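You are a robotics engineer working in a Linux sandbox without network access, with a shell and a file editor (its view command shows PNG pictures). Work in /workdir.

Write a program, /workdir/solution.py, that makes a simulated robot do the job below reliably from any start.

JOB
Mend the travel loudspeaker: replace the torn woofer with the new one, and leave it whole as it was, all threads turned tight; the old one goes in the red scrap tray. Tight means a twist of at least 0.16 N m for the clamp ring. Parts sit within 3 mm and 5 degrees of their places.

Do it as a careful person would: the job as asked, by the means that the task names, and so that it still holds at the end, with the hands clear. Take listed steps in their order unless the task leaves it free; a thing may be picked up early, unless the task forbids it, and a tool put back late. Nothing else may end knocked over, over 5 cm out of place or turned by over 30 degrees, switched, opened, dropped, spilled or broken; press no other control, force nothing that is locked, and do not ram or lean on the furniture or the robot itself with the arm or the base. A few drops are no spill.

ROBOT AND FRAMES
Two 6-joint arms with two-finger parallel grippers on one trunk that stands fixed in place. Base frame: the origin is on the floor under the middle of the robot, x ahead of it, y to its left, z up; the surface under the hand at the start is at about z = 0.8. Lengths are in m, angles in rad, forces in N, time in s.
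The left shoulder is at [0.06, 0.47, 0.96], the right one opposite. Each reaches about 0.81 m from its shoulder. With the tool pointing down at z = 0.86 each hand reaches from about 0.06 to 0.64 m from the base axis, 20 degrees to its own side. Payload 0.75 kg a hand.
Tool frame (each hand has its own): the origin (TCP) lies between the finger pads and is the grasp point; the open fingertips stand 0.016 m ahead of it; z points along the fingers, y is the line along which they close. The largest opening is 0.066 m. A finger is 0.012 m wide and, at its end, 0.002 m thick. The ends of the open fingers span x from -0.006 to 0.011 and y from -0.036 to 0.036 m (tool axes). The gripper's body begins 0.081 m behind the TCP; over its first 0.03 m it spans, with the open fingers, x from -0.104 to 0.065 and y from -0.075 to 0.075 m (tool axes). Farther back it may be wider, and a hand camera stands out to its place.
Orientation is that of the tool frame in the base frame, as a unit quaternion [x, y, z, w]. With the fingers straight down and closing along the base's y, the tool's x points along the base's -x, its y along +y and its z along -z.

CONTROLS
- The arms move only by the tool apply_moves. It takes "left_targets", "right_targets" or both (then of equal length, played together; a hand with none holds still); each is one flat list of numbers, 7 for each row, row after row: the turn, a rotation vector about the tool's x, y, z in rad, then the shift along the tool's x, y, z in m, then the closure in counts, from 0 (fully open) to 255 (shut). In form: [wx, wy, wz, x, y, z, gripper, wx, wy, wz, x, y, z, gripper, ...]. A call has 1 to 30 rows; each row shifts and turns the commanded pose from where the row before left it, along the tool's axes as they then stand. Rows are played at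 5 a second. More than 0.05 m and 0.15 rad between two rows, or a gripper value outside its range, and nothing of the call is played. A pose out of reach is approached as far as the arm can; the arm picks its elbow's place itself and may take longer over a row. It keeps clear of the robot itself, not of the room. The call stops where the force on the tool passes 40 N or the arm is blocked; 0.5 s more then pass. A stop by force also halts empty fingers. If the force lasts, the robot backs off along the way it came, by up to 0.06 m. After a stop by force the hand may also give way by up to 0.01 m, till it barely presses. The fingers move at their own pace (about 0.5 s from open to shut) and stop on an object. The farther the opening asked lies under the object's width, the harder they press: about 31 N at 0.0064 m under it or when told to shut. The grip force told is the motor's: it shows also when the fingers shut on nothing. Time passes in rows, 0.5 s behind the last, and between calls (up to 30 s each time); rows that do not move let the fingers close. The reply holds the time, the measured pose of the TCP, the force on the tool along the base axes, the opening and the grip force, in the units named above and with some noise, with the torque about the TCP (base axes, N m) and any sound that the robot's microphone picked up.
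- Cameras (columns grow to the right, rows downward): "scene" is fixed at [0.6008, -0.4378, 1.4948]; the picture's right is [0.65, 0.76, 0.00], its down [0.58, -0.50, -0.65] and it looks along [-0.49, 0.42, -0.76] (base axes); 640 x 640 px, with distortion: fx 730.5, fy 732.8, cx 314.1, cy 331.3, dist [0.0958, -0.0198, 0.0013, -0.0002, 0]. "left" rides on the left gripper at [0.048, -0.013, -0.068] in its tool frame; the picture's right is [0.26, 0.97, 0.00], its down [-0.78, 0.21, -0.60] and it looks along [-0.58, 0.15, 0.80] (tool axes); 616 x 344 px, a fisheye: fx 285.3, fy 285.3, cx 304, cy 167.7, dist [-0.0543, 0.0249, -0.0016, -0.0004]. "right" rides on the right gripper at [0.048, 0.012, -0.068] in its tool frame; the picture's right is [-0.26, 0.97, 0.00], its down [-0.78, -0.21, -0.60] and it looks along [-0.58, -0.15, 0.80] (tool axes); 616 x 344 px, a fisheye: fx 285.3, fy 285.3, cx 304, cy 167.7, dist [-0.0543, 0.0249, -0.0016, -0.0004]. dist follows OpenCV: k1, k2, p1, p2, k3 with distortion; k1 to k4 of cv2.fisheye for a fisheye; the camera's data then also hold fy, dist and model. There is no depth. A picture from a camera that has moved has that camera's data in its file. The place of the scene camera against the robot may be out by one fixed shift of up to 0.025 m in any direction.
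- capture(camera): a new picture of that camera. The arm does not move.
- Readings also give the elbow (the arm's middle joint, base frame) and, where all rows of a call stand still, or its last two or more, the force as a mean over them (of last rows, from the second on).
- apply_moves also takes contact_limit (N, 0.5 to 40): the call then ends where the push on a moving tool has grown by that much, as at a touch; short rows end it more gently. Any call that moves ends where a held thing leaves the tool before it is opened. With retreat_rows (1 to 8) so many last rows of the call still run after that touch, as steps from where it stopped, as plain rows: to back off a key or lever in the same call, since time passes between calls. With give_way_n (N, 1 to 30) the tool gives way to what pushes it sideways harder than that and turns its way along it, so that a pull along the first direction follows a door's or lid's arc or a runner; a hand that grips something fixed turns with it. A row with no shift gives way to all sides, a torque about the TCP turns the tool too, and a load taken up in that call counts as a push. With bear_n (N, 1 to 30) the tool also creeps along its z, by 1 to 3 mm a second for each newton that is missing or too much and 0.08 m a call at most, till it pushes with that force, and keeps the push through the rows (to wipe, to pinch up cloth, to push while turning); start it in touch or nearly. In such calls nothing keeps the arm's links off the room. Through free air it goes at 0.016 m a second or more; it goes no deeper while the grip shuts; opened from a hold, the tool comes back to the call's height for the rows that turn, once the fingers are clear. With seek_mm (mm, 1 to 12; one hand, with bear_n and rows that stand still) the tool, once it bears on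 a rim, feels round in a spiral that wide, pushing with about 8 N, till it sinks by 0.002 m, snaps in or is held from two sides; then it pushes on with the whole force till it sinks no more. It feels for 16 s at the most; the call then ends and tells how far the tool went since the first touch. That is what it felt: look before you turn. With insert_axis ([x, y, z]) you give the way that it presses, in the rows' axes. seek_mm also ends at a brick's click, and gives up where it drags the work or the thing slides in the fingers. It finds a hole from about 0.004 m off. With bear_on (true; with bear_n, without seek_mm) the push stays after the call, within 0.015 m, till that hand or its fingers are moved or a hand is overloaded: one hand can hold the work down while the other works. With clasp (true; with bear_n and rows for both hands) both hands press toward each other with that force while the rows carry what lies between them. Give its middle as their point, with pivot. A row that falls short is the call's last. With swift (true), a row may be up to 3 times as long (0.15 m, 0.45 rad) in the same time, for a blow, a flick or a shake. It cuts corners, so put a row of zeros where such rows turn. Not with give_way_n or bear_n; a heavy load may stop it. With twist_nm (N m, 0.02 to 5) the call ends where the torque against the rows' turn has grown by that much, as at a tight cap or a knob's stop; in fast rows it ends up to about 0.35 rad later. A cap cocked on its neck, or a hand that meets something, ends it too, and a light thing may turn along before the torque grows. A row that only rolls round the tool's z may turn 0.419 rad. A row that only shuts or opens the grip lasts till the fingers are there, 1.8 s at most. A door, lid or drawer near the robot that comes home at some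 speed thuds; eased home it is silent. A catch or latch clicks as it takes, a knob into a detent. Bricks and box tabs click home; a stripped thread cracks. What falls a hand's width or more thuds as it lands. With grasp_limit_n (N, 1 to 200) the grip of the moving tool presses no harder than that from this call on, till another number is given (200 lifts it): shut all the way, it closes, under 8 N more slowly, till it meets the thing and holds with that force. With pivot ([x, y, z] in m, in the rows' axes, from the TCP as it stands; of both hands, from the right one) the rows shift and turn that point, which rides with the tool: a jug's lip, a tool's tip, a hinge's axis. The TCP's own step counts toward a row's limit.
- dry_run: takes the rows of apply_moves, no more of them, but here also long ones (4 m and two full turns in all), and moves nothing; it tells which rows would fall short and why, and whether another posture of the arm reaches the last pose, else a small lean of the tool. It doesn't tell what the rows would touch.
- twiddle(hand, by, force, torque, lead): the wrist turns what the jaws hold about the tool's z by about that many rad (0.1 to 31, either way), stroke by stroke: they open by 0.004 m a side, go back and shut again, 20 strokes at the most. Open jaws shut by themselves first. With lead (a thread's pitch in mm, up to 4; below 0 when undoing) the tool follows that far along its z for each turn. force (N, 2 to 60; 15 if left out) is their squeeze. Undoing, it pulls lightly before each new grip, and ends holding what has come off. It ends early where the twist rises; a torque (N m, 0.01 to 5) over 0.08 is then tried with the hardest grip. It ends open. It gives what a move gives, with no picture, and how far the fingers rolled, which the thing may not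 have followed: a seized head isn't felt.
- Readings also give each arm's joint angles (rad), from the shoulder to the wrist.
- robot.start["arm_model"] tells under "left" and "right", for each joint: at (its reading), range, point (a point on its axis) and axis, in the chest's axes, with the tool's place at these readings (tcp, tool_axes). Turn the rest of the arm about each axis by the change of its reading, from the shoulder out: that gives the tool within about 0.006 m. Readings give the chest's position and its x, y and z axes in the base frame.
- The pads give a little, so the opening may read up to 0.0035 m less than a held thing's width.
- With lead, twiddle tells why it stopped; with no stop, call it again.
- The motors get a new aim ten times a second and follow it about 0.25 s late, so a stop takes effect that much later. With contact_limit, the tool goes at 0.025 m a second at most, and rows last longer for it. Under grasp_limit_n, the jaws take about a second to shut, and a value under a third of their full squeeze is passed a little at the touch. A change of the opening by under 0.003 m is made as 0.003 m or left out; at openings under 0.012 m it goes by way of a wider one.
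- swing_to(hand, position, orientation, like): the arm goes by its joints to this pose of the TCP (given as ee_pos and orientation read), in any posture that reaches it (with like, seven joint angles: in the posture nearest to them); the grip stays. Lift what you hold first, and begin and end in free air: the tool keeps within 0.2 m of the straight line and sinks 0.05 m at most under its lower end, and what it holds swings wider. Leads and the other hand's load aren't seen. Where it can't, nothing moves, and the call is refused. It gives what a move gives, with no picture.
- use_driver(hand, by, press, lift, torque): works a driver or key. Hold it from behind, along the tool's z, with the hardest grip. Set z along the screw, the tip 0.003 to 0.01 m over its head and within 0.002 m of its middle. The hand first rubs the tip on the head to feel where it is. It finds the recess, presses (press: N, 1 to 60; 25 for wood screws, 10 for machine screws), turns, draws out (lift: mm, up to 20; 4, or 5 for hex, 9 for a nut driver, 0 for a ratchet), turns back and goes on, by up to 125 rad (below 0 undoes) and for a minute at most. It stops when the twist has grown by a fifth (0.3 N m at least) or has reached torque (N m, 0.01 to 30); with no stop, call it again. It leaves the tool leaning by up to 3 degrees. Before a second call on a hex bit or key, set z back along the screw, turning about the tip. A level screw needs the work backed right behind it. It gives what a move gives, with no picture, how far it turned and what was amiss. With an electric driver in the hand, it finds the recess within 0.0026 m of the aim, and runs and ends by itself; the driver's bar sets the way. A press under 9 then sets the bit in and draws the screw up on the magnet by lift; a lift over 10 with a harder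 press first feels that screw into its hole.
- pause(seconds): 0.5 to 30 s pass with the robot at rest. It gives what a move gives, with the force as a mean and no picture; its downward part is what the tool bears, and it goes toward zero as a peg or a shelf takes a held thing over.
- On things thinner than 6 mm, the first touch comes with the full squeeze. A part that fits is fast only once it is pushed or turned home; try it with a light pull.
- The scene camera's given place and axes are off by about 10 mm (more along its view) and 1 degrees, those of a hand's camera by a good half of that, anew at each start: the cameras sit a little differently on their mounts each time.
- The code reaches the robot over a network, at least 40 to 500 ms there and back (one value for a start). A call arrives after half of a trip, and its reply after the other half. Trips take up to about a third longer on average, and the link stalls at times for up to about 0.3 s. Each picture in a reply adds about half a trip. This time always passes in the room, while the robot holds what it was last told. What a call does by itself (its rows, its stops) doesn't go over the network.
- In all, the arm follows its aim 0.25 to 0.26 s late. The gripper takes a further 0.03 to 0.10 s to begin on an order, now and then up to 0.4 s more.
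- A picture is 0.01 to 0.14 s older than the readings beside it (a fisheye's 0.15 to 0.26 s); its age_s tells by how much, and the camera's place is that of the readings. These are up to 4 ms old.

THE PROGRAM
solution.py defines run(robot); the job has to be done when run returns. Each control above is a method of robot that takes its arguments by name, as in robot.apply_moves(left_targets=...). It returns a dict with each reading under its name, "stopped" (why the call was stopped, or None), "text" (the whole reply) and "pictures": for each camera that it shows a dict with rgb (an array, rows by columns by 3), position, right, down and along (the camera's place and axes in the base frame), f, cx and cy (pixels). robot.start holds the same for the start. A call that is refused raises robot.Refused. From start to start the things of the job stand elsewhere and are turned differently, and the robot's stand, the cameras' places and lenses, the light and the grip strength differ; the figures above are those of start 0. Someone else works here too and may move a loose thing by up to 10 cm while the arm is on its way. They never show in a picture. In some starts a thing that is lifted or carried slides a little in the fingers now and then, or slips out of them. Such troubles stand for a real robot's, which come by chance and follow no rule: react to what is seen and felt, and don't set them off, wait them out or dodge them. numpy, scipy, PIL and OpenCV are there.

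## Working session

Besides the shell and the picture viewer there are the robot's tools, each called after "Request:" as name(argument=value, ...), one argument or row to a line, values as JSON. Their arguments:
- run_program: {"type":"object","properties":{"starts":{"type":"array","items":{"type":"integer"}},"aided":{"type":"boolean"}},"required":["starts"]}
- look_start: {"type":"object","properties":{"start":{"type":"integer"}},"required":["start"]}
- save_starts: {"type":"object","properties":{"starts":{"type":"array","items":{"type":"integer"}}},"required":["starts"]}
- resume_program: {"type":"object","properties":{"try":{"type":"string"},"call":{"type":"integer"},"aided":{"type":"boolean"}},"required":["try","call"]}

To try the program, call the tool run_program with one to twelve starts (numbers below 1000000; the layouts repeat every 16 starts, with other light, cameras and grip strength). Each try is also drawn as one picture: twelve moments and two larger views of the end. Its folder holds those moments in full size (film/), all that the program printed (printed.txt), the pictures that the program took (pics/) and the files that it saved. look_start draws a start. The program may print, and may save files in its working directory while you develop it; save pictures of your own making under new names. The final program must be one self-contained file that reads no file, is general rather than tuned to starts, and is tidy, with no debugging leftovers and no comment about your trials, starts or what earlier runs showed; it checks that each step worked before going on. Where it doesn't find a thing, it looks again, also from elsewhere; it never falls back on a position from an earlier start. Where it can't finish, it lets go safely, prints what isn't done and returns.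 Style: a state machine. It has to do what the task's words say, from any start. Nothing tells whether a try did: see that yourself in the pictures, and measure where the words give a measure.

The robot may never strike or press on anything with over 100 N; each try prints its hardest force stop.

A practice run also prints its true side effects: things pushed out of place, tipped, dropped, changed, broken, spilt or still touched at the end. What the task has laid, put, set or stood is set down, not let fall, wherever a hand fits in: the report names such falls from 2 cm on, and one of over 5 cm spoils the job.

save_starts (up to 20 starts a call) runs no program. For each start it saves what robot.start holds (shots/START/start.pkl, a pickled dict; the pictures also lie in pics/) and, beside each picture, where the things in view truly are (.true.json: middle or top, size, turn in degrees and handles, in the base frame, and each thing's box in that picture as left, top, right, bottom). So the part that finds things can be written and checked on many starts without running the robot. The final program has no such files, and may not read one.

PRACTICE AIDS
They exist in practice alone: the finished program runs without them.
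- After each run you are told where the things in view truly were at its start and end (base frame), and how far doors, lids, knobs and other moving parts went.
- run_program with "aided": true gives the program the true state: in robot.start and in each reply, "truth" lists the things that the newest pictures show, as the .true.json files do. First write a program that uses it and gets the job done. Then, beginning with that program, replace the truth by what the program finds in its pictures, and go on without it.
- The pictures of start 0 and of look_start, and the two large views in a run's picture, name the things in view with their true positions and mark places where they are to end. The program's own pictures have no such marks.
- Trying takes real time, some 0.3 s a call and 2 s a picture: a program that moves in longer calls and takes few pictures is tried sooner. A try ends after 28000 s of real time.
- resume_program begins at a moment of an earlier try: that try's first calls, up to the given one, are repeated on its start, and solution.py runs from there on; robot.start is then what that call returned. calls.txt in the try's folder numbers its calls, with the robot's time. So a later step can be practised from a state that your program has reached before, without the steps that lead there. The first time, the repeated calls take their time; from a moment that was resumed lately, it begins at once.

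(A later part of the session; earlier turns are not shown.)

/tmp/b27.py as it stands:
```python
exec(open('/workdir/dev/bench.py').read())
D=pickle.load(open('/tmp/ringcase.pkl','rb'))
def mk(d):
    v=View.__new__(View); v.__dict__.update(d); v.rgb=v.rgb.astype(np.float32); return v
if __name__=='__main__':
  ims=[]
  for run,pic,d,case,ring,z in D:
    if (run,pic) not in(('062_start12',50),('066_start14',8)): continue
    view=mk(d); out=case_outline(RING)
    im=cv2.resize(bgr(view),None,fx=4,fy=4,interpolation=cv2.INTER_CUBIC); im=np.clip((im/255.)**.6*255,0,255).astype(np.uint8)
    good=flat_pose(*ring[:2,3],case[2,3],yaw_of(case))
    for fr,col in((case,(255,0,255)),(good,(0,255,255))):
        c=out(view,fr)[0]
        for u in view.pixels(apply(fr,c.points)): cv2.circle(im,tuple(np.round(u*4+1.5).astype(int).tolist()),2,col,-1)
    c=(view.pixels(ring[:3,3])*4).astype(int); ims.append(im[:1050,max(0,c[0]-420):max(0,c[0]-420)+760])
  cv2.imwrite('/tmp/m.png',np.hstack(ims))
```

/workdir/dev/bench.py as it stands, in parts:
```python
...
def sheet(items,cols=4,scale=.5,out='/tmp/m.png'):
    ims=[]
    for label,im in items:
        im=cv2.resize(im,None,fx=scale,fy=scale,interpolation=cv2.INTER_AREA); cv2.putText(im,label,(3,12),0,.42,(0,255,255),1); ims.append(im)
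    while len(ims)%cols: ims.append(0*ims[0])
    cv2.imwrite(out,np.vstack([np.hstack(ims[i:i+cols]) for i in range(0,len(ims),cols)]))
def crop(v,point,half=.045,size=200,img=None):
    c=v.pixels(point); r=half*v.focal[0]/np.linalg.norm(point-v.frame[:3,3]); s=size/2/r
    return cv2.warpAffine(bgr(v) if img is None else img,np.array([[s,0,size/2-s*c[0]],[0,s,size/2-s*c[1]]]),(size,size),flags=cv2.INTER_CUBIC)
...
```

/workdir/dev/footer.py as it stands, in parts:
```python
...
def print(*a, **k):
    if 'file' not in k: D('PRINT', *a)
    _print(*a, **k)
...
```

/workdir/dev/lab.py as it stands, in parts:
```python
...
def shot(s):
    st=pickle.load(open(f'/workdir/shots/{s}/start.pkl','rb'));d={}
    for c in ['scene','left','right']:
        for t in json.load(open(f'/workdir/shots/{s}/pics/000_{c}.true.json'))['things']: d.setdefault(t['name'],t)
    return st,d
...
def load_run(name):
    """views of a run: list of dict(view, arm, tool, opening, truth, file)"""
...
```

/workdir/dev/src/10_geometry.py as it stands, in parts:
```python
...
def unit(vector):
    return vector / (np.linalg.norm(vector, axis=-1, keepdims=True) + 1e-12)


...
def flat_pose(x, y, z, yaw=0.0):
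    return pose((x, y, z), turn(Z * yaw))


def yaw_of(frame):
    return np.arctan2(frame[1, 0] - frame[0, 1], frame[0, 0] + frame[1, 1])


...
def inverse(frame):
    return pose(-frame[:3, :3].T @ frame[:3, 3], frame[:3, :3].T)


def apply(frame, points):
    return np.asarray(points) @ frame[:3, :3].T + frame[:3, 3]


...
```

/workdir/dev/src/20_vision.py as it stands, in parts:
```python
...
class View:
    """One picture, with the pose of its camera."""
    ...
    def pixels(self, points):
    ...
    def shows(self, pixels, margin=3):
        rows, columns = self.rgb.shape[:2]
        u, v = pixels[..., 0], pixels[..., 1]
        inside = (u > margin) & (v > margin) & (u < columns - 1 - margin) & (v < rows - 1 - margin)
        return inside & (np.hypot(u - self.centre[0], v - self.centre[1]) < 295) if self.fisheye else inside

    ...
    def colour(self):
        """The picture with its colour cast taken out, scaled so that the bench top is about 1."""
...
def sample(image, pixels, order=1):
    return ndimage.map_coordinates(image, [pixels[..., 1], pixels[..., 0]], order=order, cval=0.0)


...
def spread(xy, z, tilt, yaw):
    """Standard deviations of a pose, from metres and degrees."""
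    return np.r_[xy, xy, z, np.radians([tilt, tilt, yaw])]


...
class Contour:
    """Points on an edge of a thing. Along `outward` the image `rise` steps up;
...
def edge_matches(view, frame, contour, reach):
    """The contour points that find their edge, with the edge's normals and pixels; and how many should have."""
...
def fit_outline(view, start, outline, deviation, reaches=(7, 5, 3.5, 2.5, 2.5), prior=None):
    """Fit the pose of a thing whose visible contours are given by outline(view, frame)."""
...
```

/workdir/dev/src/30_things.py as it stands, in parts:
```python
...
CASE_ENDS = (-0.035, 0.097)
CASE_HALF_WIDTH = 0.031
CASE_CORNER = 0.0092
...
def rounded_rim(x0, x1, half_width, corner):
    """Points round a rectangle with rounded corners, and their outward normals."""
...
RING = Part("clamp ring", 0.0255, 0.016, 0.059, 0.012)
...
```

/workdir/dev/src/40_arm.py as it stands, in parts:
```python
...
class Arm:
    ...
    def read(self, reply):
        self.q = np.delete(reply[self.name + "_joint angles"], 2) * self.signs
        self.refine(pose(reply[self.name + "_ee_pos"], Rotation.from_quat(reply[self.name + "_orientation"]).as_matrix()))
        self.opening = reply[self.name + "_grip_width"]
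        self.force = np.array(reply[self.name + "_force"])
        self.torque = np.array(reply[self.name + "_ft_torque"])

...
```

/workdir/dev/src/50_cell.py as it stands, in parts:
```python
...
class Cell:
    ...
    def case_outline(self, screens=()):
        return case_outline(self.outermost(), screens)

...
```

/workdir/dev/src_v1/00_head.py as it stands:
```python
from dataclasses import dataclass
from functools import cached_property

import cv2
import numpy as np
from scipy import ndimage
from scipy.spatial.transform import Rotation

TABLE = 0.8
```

View /tmp/m.png

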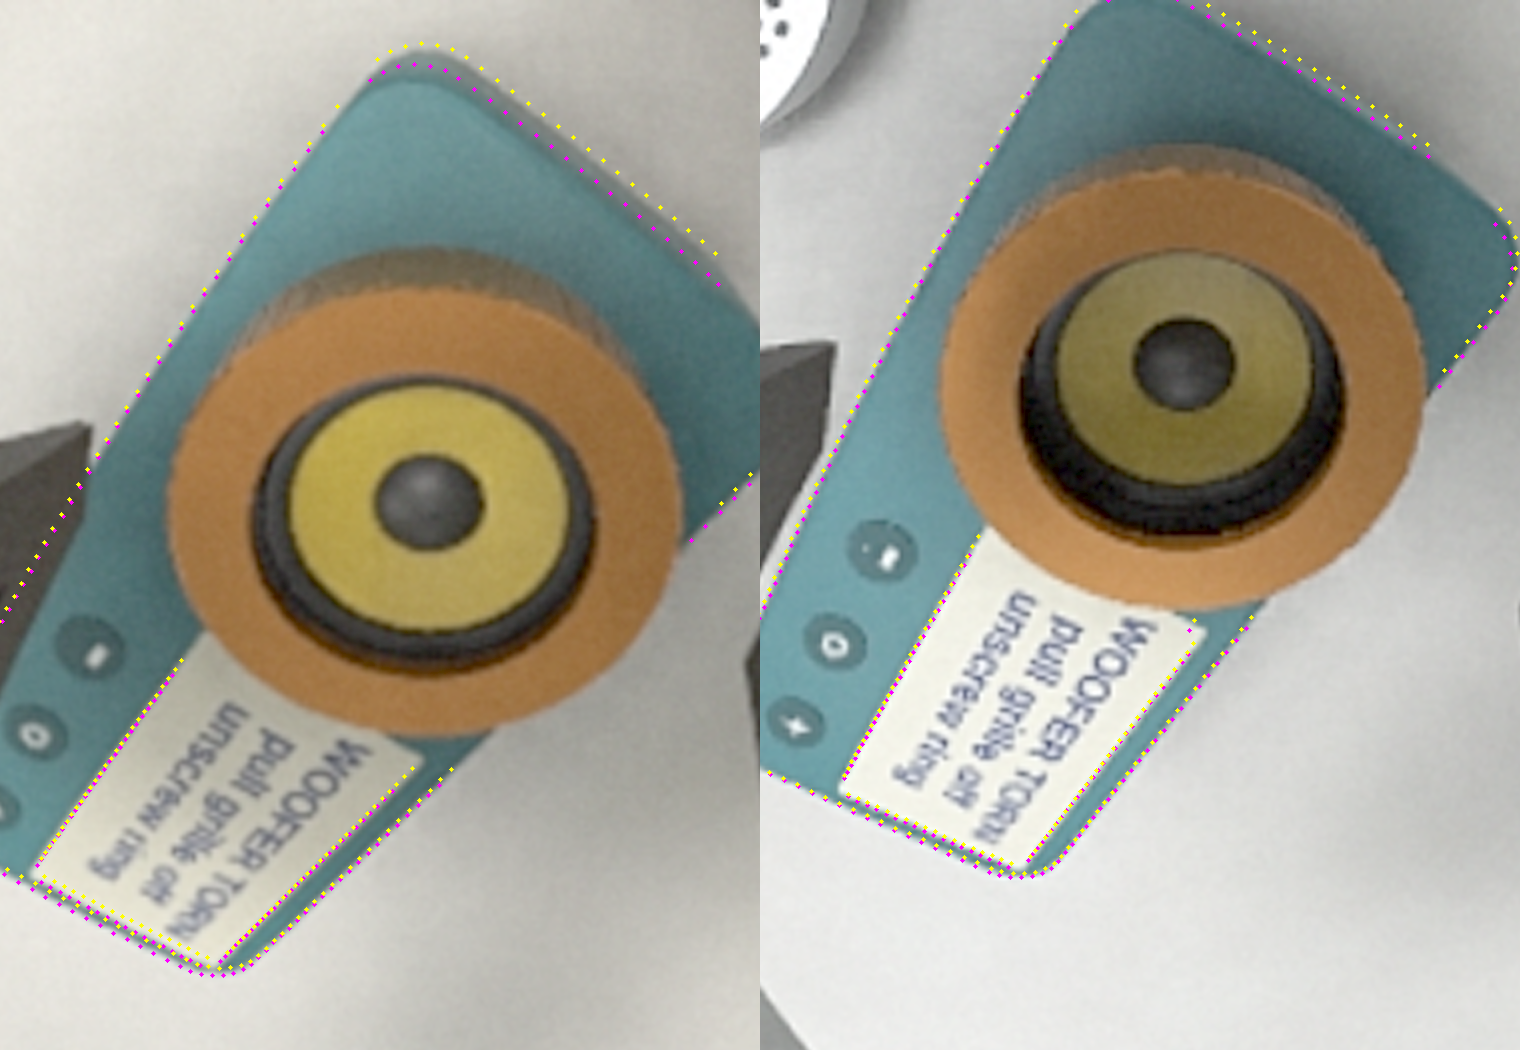

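```bash
cd /workdir; cat > /tmp/b28.py <<'EOF'
src=open('/tmp/b27.py').read().split("if __name__")[0]; exec(src)
rim,nor=rounded_rim(*CASE_ENDS,CASE_HALF_WIDTH,CASE_CORNER)
rows=[]; strips=[]
for run,pic,d,case,ring,z in D:
    view=mk(d); eye=view.frame[:3,3]
    cam=unit((eye-ring[:3,3])*[1,1,0]); axis=ring[:3,3]-cam*0.00055
    good=flat_pose(*axis[:2],ring[2,3]-(z-.8)-0.0003,yaw_of(case))
    out=case_outline(RING)
    def top_only(v,f):
        c=out(v,f)[0]; k=c.points[:,2]>.02
        return [Contour(c.points[k],c.along[k],c.outward[k],c.rise,c.inner,c.outer,c.blind)]
    s=fit_outline(view,good,top_only,spread(.0003,.0006,0.5,2),(3.5,2.5,2.5))
    if not s: continue
    f=s.frame; e=apply(inverse(f),eye); aside=((e-rim)*nor).sum(1)
    offs=np.arange(-8,4,.1)*1e-3
    for i in np.nonzero(aside>0.004)[0]:
        P=apply(f,rim[i]+Z*.005+nor[i]*offs[:,None]); px=view.pixels(P)
        if not view.shows(px,5).all() or sample(view.clear,px).min()<.9: continue
        r,g,b=[sample(c,px) for c in np.moveaxis(view.colour,-1,0)]
        t=(np.minimum(g,b)-r)/(np.maximum(g,b)+.05)
        if t[:8].mean()<.22 or t[-10:].mean()>.1: continue
        half=(t[:8].mean()+t[-10:].mean())/2; j=np.nonzero(t>half)[0].max()
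        m=edge_matches(view,f,Contour(rim[i:i+1]+Z*.005,np.cross(Z,nor[i:i+1]),nor[i:i+1],view.colour[...,0],view.teal,view.pale),7)
        em=np.nan
        if len(m[0]): em=offs[np.argmin(abs((px-m[2][0])@m[1][0]))]*1e3
        rows.append([aside[i]/(e[2]-.005),offs[j]*1e3,abs(nor[i,0])>.9,abs(nor[i,1])>.9,em])
rows=np.array(rows); print(len(rows))
for name,k in(('end',rows[:,2]>0),('side',rows[:,3]>0),('corner',rows[:,2]+rows[:,3]==0)):
    for a in np.arange(0,.5,.06):
        kk=k&(rows[:,0]>=a)&(rows[:,0]<a+.06)
        if kk.sum()>10: print(name,'tan %.2f'%rows[kk,0].mean(),kk.sum(),'teal edge at',np.percentile(rows[kk,1],[25,50,75]),'matched',np.isfinite(rows[kk,4]).mean().round(2),np.nanpercentile(rows[kk,4],[10,50,90]))
EOF
python3 /tmp/b28.py 2>&1 | grep -v Warn
```

```text
  return _nanquantile_unchecked(
2277
end tan 0.04 63 teal edge at [-0.8 -0.6 -0.6] matched 1.0 [-1.68 -0.1  -0.  ]
end tan 0.07 162 teal edge at [-1.6  -1.3  -1.03] matched 0.92 [-2.3 -0.1  0.1]
end tan 0.13 19 teal edge at [-3.7 -3.5 -3.3] matched 0.0 [nan nan nan]
side tan 0.04 404 teal edge at [-1.1 -0.8 -0.6] matched 0.78 [-1.8 -0.5 -0. ]
side tan 0.09 1385 teal edge at [-1.9 -1.6 -1.3] matched 0.57 [-2.  -0.   0.1]
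side tan 0.13 230 teal edge at [-2.9 -2.5 -2.1] matched 0.31 [-0.1 -0.   0.2]
corner tan 0.05 11 teal edge at [-2.05 -1.7  -1.55] matched 1.0 [-0.3 -0.2  0.3]
```

```bash
cd /workdir; cat > /tmp/b29.py <<'EOF'
exec(open('/workdir/dev/bench.py').read())
items=[]
for s in (0,3,12):
    st,d=shot(s); v=View(st['pictures']['scene']); items.append((f'scene {s}',crop(v,np.array(d['travel loudspeaker']['centre']),.085,480)))
V=load_run('062_start12')
for v in V[:6:2]:
    items.append((f"p{v['pic']}",crop(v['view'],np.array(v['truth']['travel loudspeaker']['centre']),.085,480)))
sheet(items,3,1)
EOF
python3 /tmp/b29.py
```

```text
(no output)
```

View /tmp/m.png

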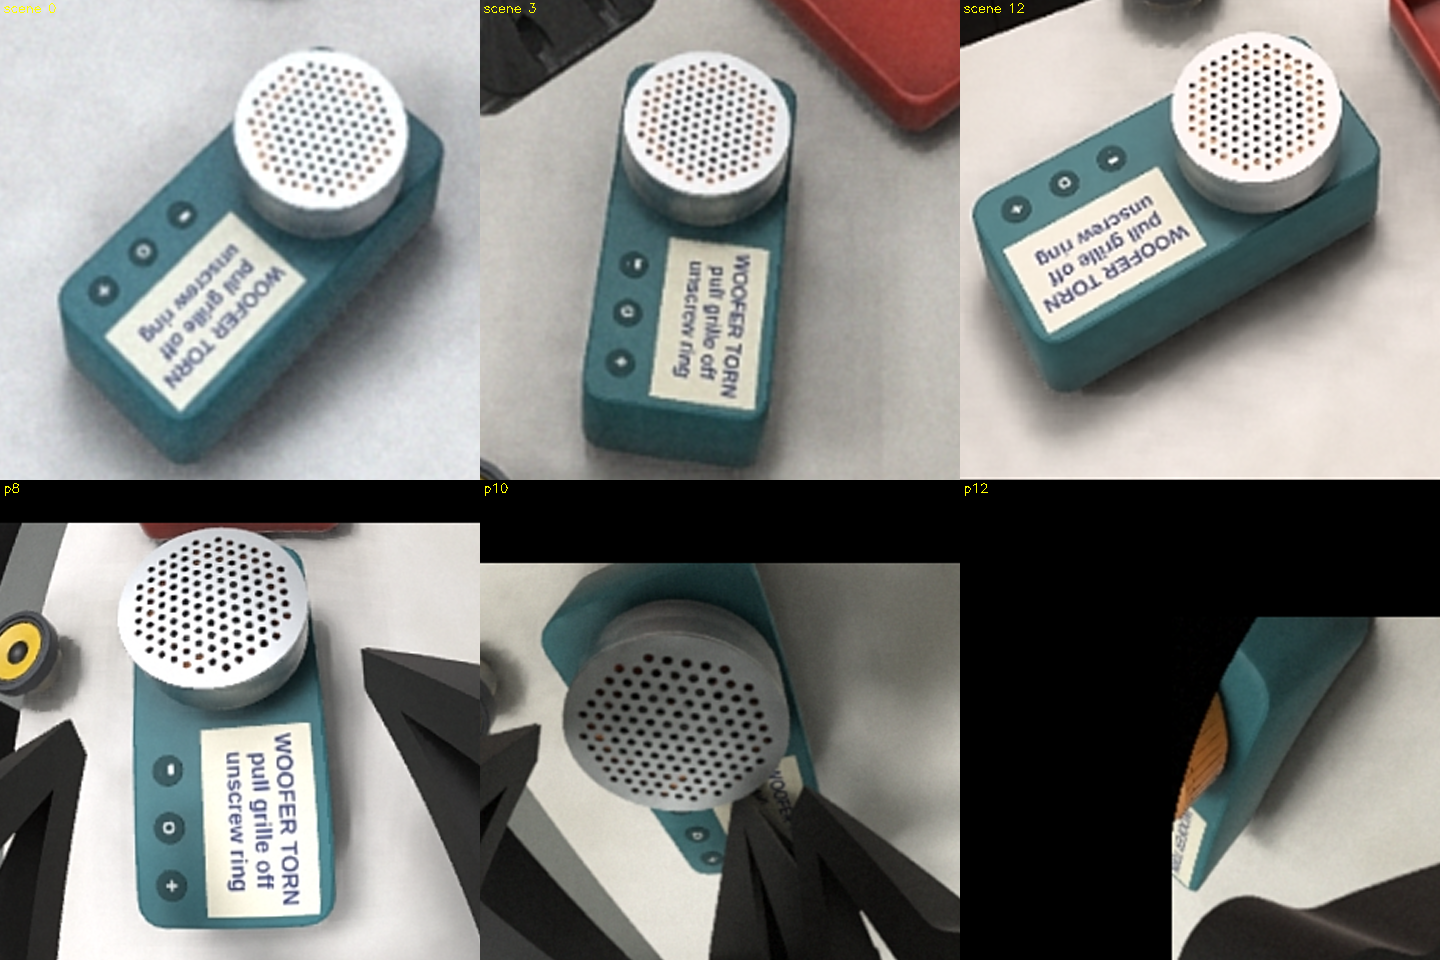

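```bash
cd /workdir; ls; ls dev dev/src; wc -l dev/src/*; ls /tmp/*.pkl /tmp/b2*.py 2>/dev/null; ls runs | tail -20
```

```text
__pycache__
dev
pics
runs
shots
solution.py
start0
dev:
bench.py
brief.sh
build.sh
calls.py
cam.py
casefit.py
ck.py
cycles.py
e1.py
e10.py
e11.py
e12.py
e13.py
e14.py
e15.py
e16.py
e17.py
e18.py
e19.py
e2.py
e20.py
e21.py
e22.py
e23.py
e24.py
e25.py
e26.py
e3.py
e30.py
e31.py
e32.py
e33.py
e34.py
e35.py
e36.py
e37.py
e38.py
e39.py
e4.py
e40.py
e41.py
e42.py
e5.py
e6.py
e7.py
e8.py
e9.py
ed.py
ev.sh
exp_common.py
fake.py
finger.pkl
fingerba.py
footer.py
handeye.py
jointfit.py
joints.py
lab.py
lib0.py
mkset.py
mont.py
pic.py
rb.sh
rep.py
replay.py
ring_common.py
show.sh
src
src_v1
tset.py

dev/src:
00_head.py
10_geometry.py
20_vision.py
30_things.py
35_strays.py
40_arm.py
45_space.py
50_cell.py
60_hands.py
70_repair.py
    17 dev/src/00_head.py
   153 dev/src/10_geometry.py
   291 dev/src/20_vision.py
   271 dev/src/30_things.py
   205 dev/src/35_strays.py
   226 dev/src/40_arm.py
    93 dev/src/45_space.py
   224 dev/src/50_cell.py
   337 dev/src/60_hands.py
   585 dev/src/70_repair.py
  2402 total
/tmp/b2.py
/tmp/b20.py
/tmp/b21.py
/tmp/b22.py
/tmp/b23.py
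/tmp/b24.py
/tmp/b25.py
/tmp/b26.py
/tmp/b27.py
/tmp/b28.py
/tmp/b29.py
/tmp/b3.pkl
/tmp/b9_0.pkl
/tmp/b9_1.pkl
/tmp/posed.pkl
/tmp/ringcase.pkl
057_start0
057_start6
057_start7
057_start8
058_start7
059_start7
060_start7
061_start7
062_start0
062_start10
062_start12
062_start13
062_start14
062_start15
062_start2
062_start9
063_start14
064_start14
065_start14
066_start14
```

```bash
cd /workdir; cat dev/src/00_head.py dev/src/10_geometry.py dev/src/20_vision.py
```

```text
"""Replaces the woofer of a travel loudspeaker, as a state machine (see Repair, at the end).

The arms' readings are off by millimetres and degrees, so every step is aimed by the hand cameras:
the speaker's case serves as the landmark from which the errors of the readings are learned.
"""
from collections import Counter
from dataclasses import dataclass
from enum import Enum
from functools import cached_property
from itertools import islice

import cv2
import numpy as np
from scipy import ndimage, signal
from scipy.spatial.transform import Rotation

TABLE = 0.8
# ---------------------------------------------------------------- poses

X, Y, Z = np.eye(3)
HEADINGS = np.radians(np.arange(0, 360, 15))


def turn(vector):
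    return Rotation.from_rotvec(np.array(vector, float)).as_matrix()


def turn_vector(matrix):
    return Rotation.from_matrix(matrix).as_rotvec()


def unit(vector):
    return vector / (np.linalg.norm(vector, axis=-1, keepdims=True) + 1e-12)


def pose(place=(0, 0, 0), axes=None):
    out = np.eye(4)
    out[:3, 3] = place
    if axes is not None:
        out[:3, :3] = axes
    return out


def flat_pose(x, y, z, yaw=0.0):
    return pose((x, y, z), turn(Z * yaw))


def yaw_of(frame):
    return np.arctan2(frame[1, 0] - frame[0, 1], frame[0, 0] + frame[1, 1])


def tilt_of(frame):
    return np.arccos(np.clip(frame[2, 2], -1, 1))


def levelled(frame):
    return flat_pose(*frame[:3, 3], yaw_of(frame))


def placed(point, axes, local):
    """The frame with these axes whose own point `local` lies at `point`."""
    return pose(point - axes @ local, axes)


def inverse(frame):
    return pose(-frame[:3, :3].T @ frame[:3, 3], frame[:3, :3].T)


def apply(frame, points):
    return np.asarray(points) @ frame[:3, :3].T + frame[:3, 3]


def nudge(frame, step):
    """The frame shifted by step[:3] and turned about its origin by step[3:], in outer axes."""
    return pose(frame[:3, 3] + step[:3], turn(step[3:]) @ frame[:3, :3])


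def shifted(frame, shift):
    return pose(frame[:3, 3] + shift, frame[:3, :3])


def gap(target, frame):
    """The step that nudges frame onto target."""
    return np.r_[target[:3, 3] - frame[:3, 3], turn_vector(target[:3, :3] @ frame[:3, :3].T)]


def apart(first, second):
    """The distance between two places as seen from above."""
    return np.linalg.norm((np.asarray(first)[..., :2] - np.asarray(second)[..., :2]), axis=-1)


def wrap(angle, period=2 * np.pi):
    return (angle + period / 2) % period - period / 2


def circle(count):
    angles = np.arange(count) * 2 * np.pi / count
    return np.c_[np.cos(angles), np.sin(angles), np.zeros(count)]


# ---------------------------------------------------------------- arm kinematics

UPPER_ARM = np.array([0.0595, 0.0, 0.3])
FOREARM = 0.3
WRIST_TO_TCP = 0.2
JOINT_LOW = np.array([-3.054, -1.815, 0.196, -3.054, -1.832, -3.054])
JOINT_HIGH = np.array([3.054, 1.221, 3.106, 3.054, 2.199, 3.054])


def about_y(angle):
    c, s = np.cos(angle), np.sin(angle)
    return np.array([[c, 0, s], [0, 1, 0], [-s, 0, c]])


def about_z(angle):
    c, s = np.cos(angle), np.sin(angle)
    return np.array([[c, -s, 0], [s, c, 0], [0, 0, 1]])


class Chain:
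    """One arm's geometry. All joints count about +z or +y, whichever the side."""

    def __init__(self, shoulder):
        self.shoulder = np.array(shoulder)

    def links(self, q):
        """Tool pose, and a point on and the direction of each joint's axis."""
        base = about_z(q[0])
        upper = base @ about_y(q[1])
        fore = upper @ about_y(q[2])
        rolled = fore @ about_z(q[3])
        hand = rolled @ about_y(q[4]) @ about_z(q[5])
        elbow = self.shoulder + upper @ UPPER_ARM
        wrist = elbow + fore[:, 2] * FOREARM
        points = np.array([self.shoulder, self.shoulder, elbow, wrist, wrist, wrist])
        axes = np.array([Z, base[:, 1], base[:, 1], fore[:, 2], rolled[:, 1], hand[:, 2]])
        return pose(wrist + hand[:, 2] * WRIST_TO_TCP, hand), points, axes

    def forward(self, q):
        return self.links(q)[0]

    def jacobian(self, q, point=None):
        tool, points, axes = self.links(q)
        point = tool[:3, 3] if point is None else point
        return np.vstack([np.cross(axes, point - points).T, axes.T])

    def solve(self, tool, near=None):
        """Elbow-up joint angles, in the wrist posture nearest to `near`; None beyond reach."""
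        reach = tool[:3, 3] - tool[:3, 2] * WRIST_TO_TCP - self.shoulder
        distance, upper = np.linalg.norm(reach), np.linalg.norm(UPPER_ARM)
        bend = (distance ** 2 - upper ** 2 - FOREARM ** 2) / (2 * upper * FOREARM)
        if abs(bend) >= 1:
            return None
        bend, offset = np.arccos(bend), np.arctan2(UPPER_ARM[0], UPPER_ARM[2])
        waist = np.arctan2(reach[1], reach[0])
        lean = (np.arctan2(np.hypot(*reach[:2]), reach[2]) - offset
                - np.arctan2(FOREARM * np.sin(bend), upper + FOREARM * np.cos(bend)))
        elbow = bend + offset
        hand = (about_z(waist) @ about_y(lean + elbow)).T @ tool[:3, :3]
        roll, pitch = np.arctan2(hand[1, 2], hand[0, 2]), np.arccos(np.clip(hand[2, 2], -1, 1))
        spin = np.arctan2(hand[2, 1], -hand[2, 0])
        if abs(wrap(roll - (0.0 if near is None else near[3]))) > np.pi / 2:
            roll, pitch, spin = wrap(roll + np.pi), -pitch, wrap(spin + np.pi)
        q = np.array([waist, lean, elbow, roll, pitch, spin])
        return q if near is None else near + wrap(q - near)


def joint_room(q):
    """How far the nearest joint is from the end of its range."""
    return -1.0 if q is None else min((q - JOINT_LOW).min(), (JOINT_HIGH - q).min())


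# ---------------------------------------------------------------- pictures

class View:
    """One picture, with the pose of its camera."""

    def __init__(self, picture, frame=None):
        self.rgb = np.asarray(picture["rgb"], np.float32)
        self.focal = np.array([picture["f"], picture.get("fy", picture["f"])])
        self.centre = np.array([picture["cx"], picture["cy"]])
        self.dist = np.array(picture.get("dist", np.zeros(5)), float)
        self.fisheye = picture.get("model") == "fisheye"
        if frame is None:
            u, _, v = np.linalg.svd(np.array([picture["right"], picture["down"], picture["along"]]).T)
            frame = pose(picture["position"], u @ v)
        self.frame = frame
        self.clear = np.ones(self.rgb.shape[:2], np.float32)    # 0 where the camera's own hand is in the way

    def pixels(self, points):
        local = (points - self.frame[:3, 3]) @ self.frame[:3, :3]
        k, flat = self.dist, local[..., :2]
        if self.fisheye:
            radius = np.hypot(flat[..., 0], flat[..., 1]) + 1e-12
            angle = np.minimum(np.arctan2(radius, local[..., 2]), 1.6)
            a2 = angle * angle
            plane = flat * (angle * (1 + a2 * (k[0] + a2 * (k[1] + a2 * (k[2] + a2 * k[3])))) / radius)[..., None]
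        else:
            a, b = np.moveaxis(np.clip(flat / np.maximum(local[..., 2:], 1e-3), -1, 1), -1, 0)
            r2 = a * a + b * b
            scale = 1 + r2 * (k[0] + r2 * (k[1] + r2 * k[4]))
            plane = np.stack([a * scale + 2 * k[2] * a * b + k[3] * (r2 + 2 * a * a),
                              b * scale + k[2] * (r2 + 2 * b * b) + 2 * k[3] * a * b], -1)
        return plane * self.focal + self.centre

    def rays(self, pixels):
        plane = (np.asarray(pixels, float) - self.centre) / self.focal
        bent = np.linalg.norm(plane, axis=-1, keepdims=True) + 1e-12
        true, k = bent, self.dist
        for _ in range(8):
            t2 = true * true
            tail = k[2] + t2 * k[3] if self.fisheye else k[4]
            true = bent / (1 + t2 * (k[0] + t2 * (k[1] + t2 * tail)))
        angle = true if self.fisheye else np.arctan(true)
        return np.concatenate([plane / bent * np.sin(angle), np.cos(angle)], -1) @ self.frame[:3, :3].T

    def on_level(self, pixels, height):
        """Where the pixels' rays meet the level plane at that height."""
        rays = self.rays(pixels)
        return self.frame[:3, 3] + rays * (height - self.frame[2, 3]) / np.minimum(rays[..., 2:], -1e-3)

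    def shows(self, pixels, margin=3):
        rows, columns = self.rgb.shape[:2]
        u, v = pixels[..., 0], pixels[..., 1]
        inside = (u > margin) & (v > margin) & (u < columns - 1 - margin) & (v < rows - 1 - margin)
        return inside & (np.hypot(u - self.centre[0], v - self.centre[1]) < 295) if self.fisheye else inside

    @cached_property
    def colour(self):
        """The picture with its colour cast taken out, scaled so that the bench top is about 1."""
        pixels = self.rgb[::3, ::3].reshape(-1, 3)
        pale = pixels[np.ptp(pixels, axis=1) < 0.25 * pixels.max(1)]
        level = np.percentile(pale.mean(1), 88)
        unclipped = pale[(pale.mean(1) > 0.7 * level) & (pale.max(1) < 250)]
        cast = np.median(unclipped / unclipped.mean(1, keepdims=True), axis=0) if len(unclipped) > 50 else 1.0
        return (self.rgb / (cast * max(level, 110.0))).astype(np.float32)

    @cached_property
    def grey(self):
        return self.colour.mean(2)

    @cached_property
    def smooth(self):
        return np.moveaxis(cv2.GaussianBlur(self.colour, (0, 0), 0.9), -1, 0)

    @cached_property
    def teal(self):
        r, g, b = self.smooth
        top = np.maximum(g, b) + 0.05
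        return ramp((np.minimum(g, b) - r) / top, 0.12, 0.24) * ramp((b - g) / top, 0.3, 0.2)

    @cached_property
    def pale(self):
        return (1 - self.teal) * ramp(self.smooth[0], 0.2, 0.4)

    def warm(self, low, high):
        """Where the hue lies between low and high, on a scale from red (0) to yellow (1)."""
        r, g, b = self.smooth
        hue = (g - b) / np.maximum(r - b, 0.02)
        return ramp((r - b) / (r + 0.06), 0.2, 0.36) * ramp(hue, low - 0.05, low + 0.05) * ramp(hue, high + 0.05, high - 0.05)

    @cached_property
    def red(self):
        return self.warm(-0.3, 0.2)

    @cached_property
    def orange(self):
        return self.warm(0.25, 0.69)

    @cached_property
    def yellow(self):
        return self.warm(0.66, 1.1)

    @cached_property
    def saturation(self):
        return np.ptp(self.smooth, axis=0) / (self.smooth.max(0) + 0.08)

    @cached_property
    def neutral(self):
        return ramp(self.saturation, 0.26, 0.16)

    @cached_property
    def dull(self):
        return ramp(self.smooth.max(0), 0.7, 0.5)

    @cached_property
    def dark(self):
        return self.neutral * ramp(self.smooth.mean(0), 0.55, 0.35)

    @cached_property
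    def warmth(self):
        return self.colour[..., 0] - self.colour[..., 2]


def ramp(value, zero, one):
    return np.clip((value - zero) / (one - zero), 0, 1)


def sample(image, pixels, order=1):
    return ndimage.map_coordinates(image, [pixels[..., 1], pixels[..., 0]], order=order, cval=0.0)


def grid(*axes):
    return np.stack(np.meshgrid(*axes, indexing="ij"), -1).reshape(-1, len(axes))


def span(half, step):
    count = int(np.ceil(half / step - 1e-9))
    return np.arange(-count, count + 1) * step


def spread(xy, z, tilt, yaw):
    """Standard deviations of a pose, from metres and degrees."""
    return np.r_[xy, xy, z, np.radians([tilt, tilt, yaw])]


# ---------------------------------------------------------------- fitting outlines to edges

@dataclass
class Contour:
    """Points on an edge of a thing. Along `outward` the image `rise` steps up;
    the images `inner` and `outer` tell where the two sides look right."""
    points: np.ndarray
    along: np.ndarray
    outward: np.ndarray
    rise: np.ndarray
    inner: np.ndarray
    outer: np.ndarray
    blind: np.ndarray = None    # where a finger or a deep shadow beside the edge excuses its absence


@dataclass
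class Sighting:
    frame: np.ndarray
    covariance: np.ndarray
    support: int
    share: float


def edge_matches(view, frame, contour, reach):
    """The contour points that find their edge, with the edge's normals and pixels; and how many should have."""
    points = apply(frame, contour.points)
    pixels = view.pixels(points)
    along = unit(view.pixels(points + contour.along @ frame[:3, :3].T * 1e-4) - pixels)
    normal = along[:, ::-1] * [1, -1]
    outward = view.pixels(points + contour.outward @ frame[:3, :3].T * 1e-4) - pixels
    normal *= np.sign((normal * outward).sum(1, keepdims=True))
    offsets = span(reach + 1, 0.25)
    line = pixels[:, None] + normal[:, None] * offsets[:, None]
    profile = sum(sample(contour.rise, line + along[:, None] * side) for side in (-1, 0, 1)) / 3
    step, offsets, line = profile[:, 8:] - profile[:, :-8], offsets[4:-4], line[:, 4:-4]
    score = step * view.shows(line, 4) * (1 - 0.3 * (offsets / reach) ** 2)
    score *= sample(contour.inner, line - normal[:, None] * 2.5) * sample(contour.outer, line + normal[:, None] * 2.5)
    best, rows = score.argmax(1), np.arange(len(points))
    peak = np.clip(step - 0.6 * step[rows, best, None], 0, None) * (abs(offsets - offsets[best, None]) < 1.8)
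    offset = (peak * offsets).sum(1) / (peak.sum(1) + 1e-9)
    found = (score[rows, best] > 0.05) & (abs(offset) < reach - 0.6)
    expected = view.shows(pixels, 5)
    if contour.blind is not None:
        expected &= found | (sample(contour.blind, pixels + normal * 3) < 0.7)
    return points[found], normal[found], (pixels + normal * offset[:, None])[found], expected.sum()


def adjust(view, frame, prior, deviation, points, normals, pixels, cutoff, bleed=0.19):
    """Robust Gauss-Newton steps that bring the points onto their pixels, along the normals.
    Bright bleeds into dark by about `bleed` pixels; how much exactly is fitted too."""
    local, extra = apply(inverse(frame), points), 0.0
    firmness = np.r_[deviation, bleed + 1e-6] ** -2.0
    for _ in range(4):
        points = apply(frame, local)
        seen = view.pixels(points)
        miss = ((pixels - seen) * normals).sum(1) + bleed - extra
        slope = np.stack([((view.pixels(points + axis * 1e-5) - seen) * normals).sum(1) / 1e-5
                          for axis in (X, Y, Z)], 1)
        rows = np.c_[slope, np.cross(points - frame[:3, 3], slope), np.ones(len(points))]
        weight = np.clip(1 - (miss / cutoff) ** 2, 0, None) ** 2 / max(0.7, cutoff / 3) ** 2
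        covariance = np.linalg.inv(rows.T @ (rows * weight[:, None]) + np.diag(firmness))
        step = covariance @ (rows.T @ (weight * miss) + np.r_[gap(prior, frame), -extra] * firmness)
        frame, extra = nudge(frame, step[:6]), extra + step[6]
    return frame, covariance[:6, :6], miss


def fit_outline(view, start, outline, deviation, reaches=(7, 5, 3.5, 2.5, 2.5), prior=None):
    """Fit the pose of a thing whose visible contours are given by outline(view, frame)."""
    frame = start
    for reach in reaches:
        matches = [edge_matches(view, frame, contour, reach) for contour in outline(view, frame)]
        points, normals, pixels = (np.concatenate([match[i] for match in matches]) for i in range(3))
        if len(points) < 12:
            return None
        frame, covariance, miss = adjust(view, frame, start if prior is None else prior, deviation,
                                         points, normals, pixels, max(1.4, 1.4 * (reach - 1.5)))
    support = int((abs(miss) < 1.1).sum())
    return Sighting(frame, covariance, support, support / max(1, sum(match[3] for match in matches)))


def search_outline(view, frames, outline, shifts, width):
    """The best of the frames, each tried at all shifts, by how right both sides of the contours look."""
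    best = (-1.0, None)
    for frame in frames:
        score = 0.0
        for contour in outline(view, frame):
            points, outward = contour.points[::3], contour.outward[::3] * width
            inner, outer = (view.pixels(apply(frame, points + side * outward) + shifts[:, None]) for side in (-1, 1))
            score = score + (sample(contour.inner, inner, 0) * sample(contour.outer, outer, 0)).sum(1)
        if score.max() > best[0]:
            best = (score.max(), shifted(frame, shifts[score.argmax()]))
    return best[1]


def behind(eye, points, frame, radius, low, high):
    """Which points a cylinder on the frame's z axis hides from the eye."""
    back = inverse(frame)
    points, eye = apply(back, points), apply(back, eye)
    ray = eye - points
    rise = np.where(abs(ray[:, 2]) < 1e-6, 1e-6, ray[:, 2])
    ends = np.sort(np.clip([(low - points[:, 2]) / rise, (high - points[:, 2]) / rise], 0, 1), axis=0)
    nearest = np.clip(-(points[:, :2] * ray[:, :2]).sum(1) / ((ray[:, :2] ** 2).sum(1) + 1e-12), *ends)
    return (ends[1] > ends[0]) & (np.linalg.norm(points[:, :2] + nearest[:, None] * ray[:, :2], axis=1) < radius)


# ---------------------------------------------------------------- the hand camera against its fingers

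# Straight edges of a finger (x, distance outward from the pad's face, z): tip, inner edge, outer ridge.
FINGER_EDGES = np.array([[[8.43, 0.01, 16.04], [-1.17, -0.14, 15.74]],
                         [[-1.15, -0.13, 16.0], [-19.76, 5.13, -35.08]],
                         [[8.48, 1.83, 16.04], [16.75, 19.78, -24.93]]]) * 1e-3
FINGER_SAMPLES = (np.linspace(0.2, 0.8, 9), np.linspace(0.04, 0.85, 30), np.linspace(0.08, 0.8, 24))
FINGER_OUTWARD = (Z, -X - Y, X + Y)


def finger_outline(opening):
    points, along, outward = [], [], []
    for mirror in ([1, 1, 1], [1, -1, 1]):
        for edge, shares, normal in zip(FINGER_EDGES, FINGER_SAMPLES, FINGER_OUTWARD):
            first, last = (edge + Y * opening / 2) * mirror
            points.append(first + shares[:, None] * (last - first))
            along.append(np.tile(unit(last - first), (len(shares), 1)))
            outward.append(np.tile(unit(normal * mirror), (len(shares), 1)))
    points, along, outward = map(np.concatenate, (points, along, outward))
    return lambda view, frame: [Contour(points, along, outward, view.grey,
                                        ramp(view.grey, 0.42, 0.25), ramp(view.grey, 0.25, 0.5))]


def mask_fingers(view, tool, opening):
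    for mirror in ([1, 1, 1], [1, -1, 1]):
        tips, roots = np.moveaxis(view.pixels(apply(tool, (FINGER_EDGES[1:] + Y * opening / 2) * mirror)), 1, 0)
        hull = cv2.convexHull(np.r_[tips, roots, 4 * roots - 3 * tips].astype(np.int32))
        cv2.fillConvexPoly(view.clear, hull, 0)
    view.clear = cv2.erode(view.clear, np.ones((5, 5)))


def find_mount(pictures, nominal, opening):
    """The camera's pose in the tool frame, from the black fingers against changing backgrounds."""
    view = View(pictures[0], nominal)
    view.grey = np.max([View(picture, nominal).grey for picture in pictures], axis=0)
    outline = finger_outline(opening)
    tool = search_outline(view, [pose()], outline, grid(*[span(0.022, 0.0015)] * 3), 0.0015)
    tool = search_outline(view, [tool], outline, grid(*[span(0.002, 0.0005)] * 3), 0.0008)
    seen = fit_outline(view, tool, outline, spread(0.01, 0.01, 0.6, 0.6))
    return inverse(seen.frame) @ nominal if seen and seen.share > 0.7 else None
```

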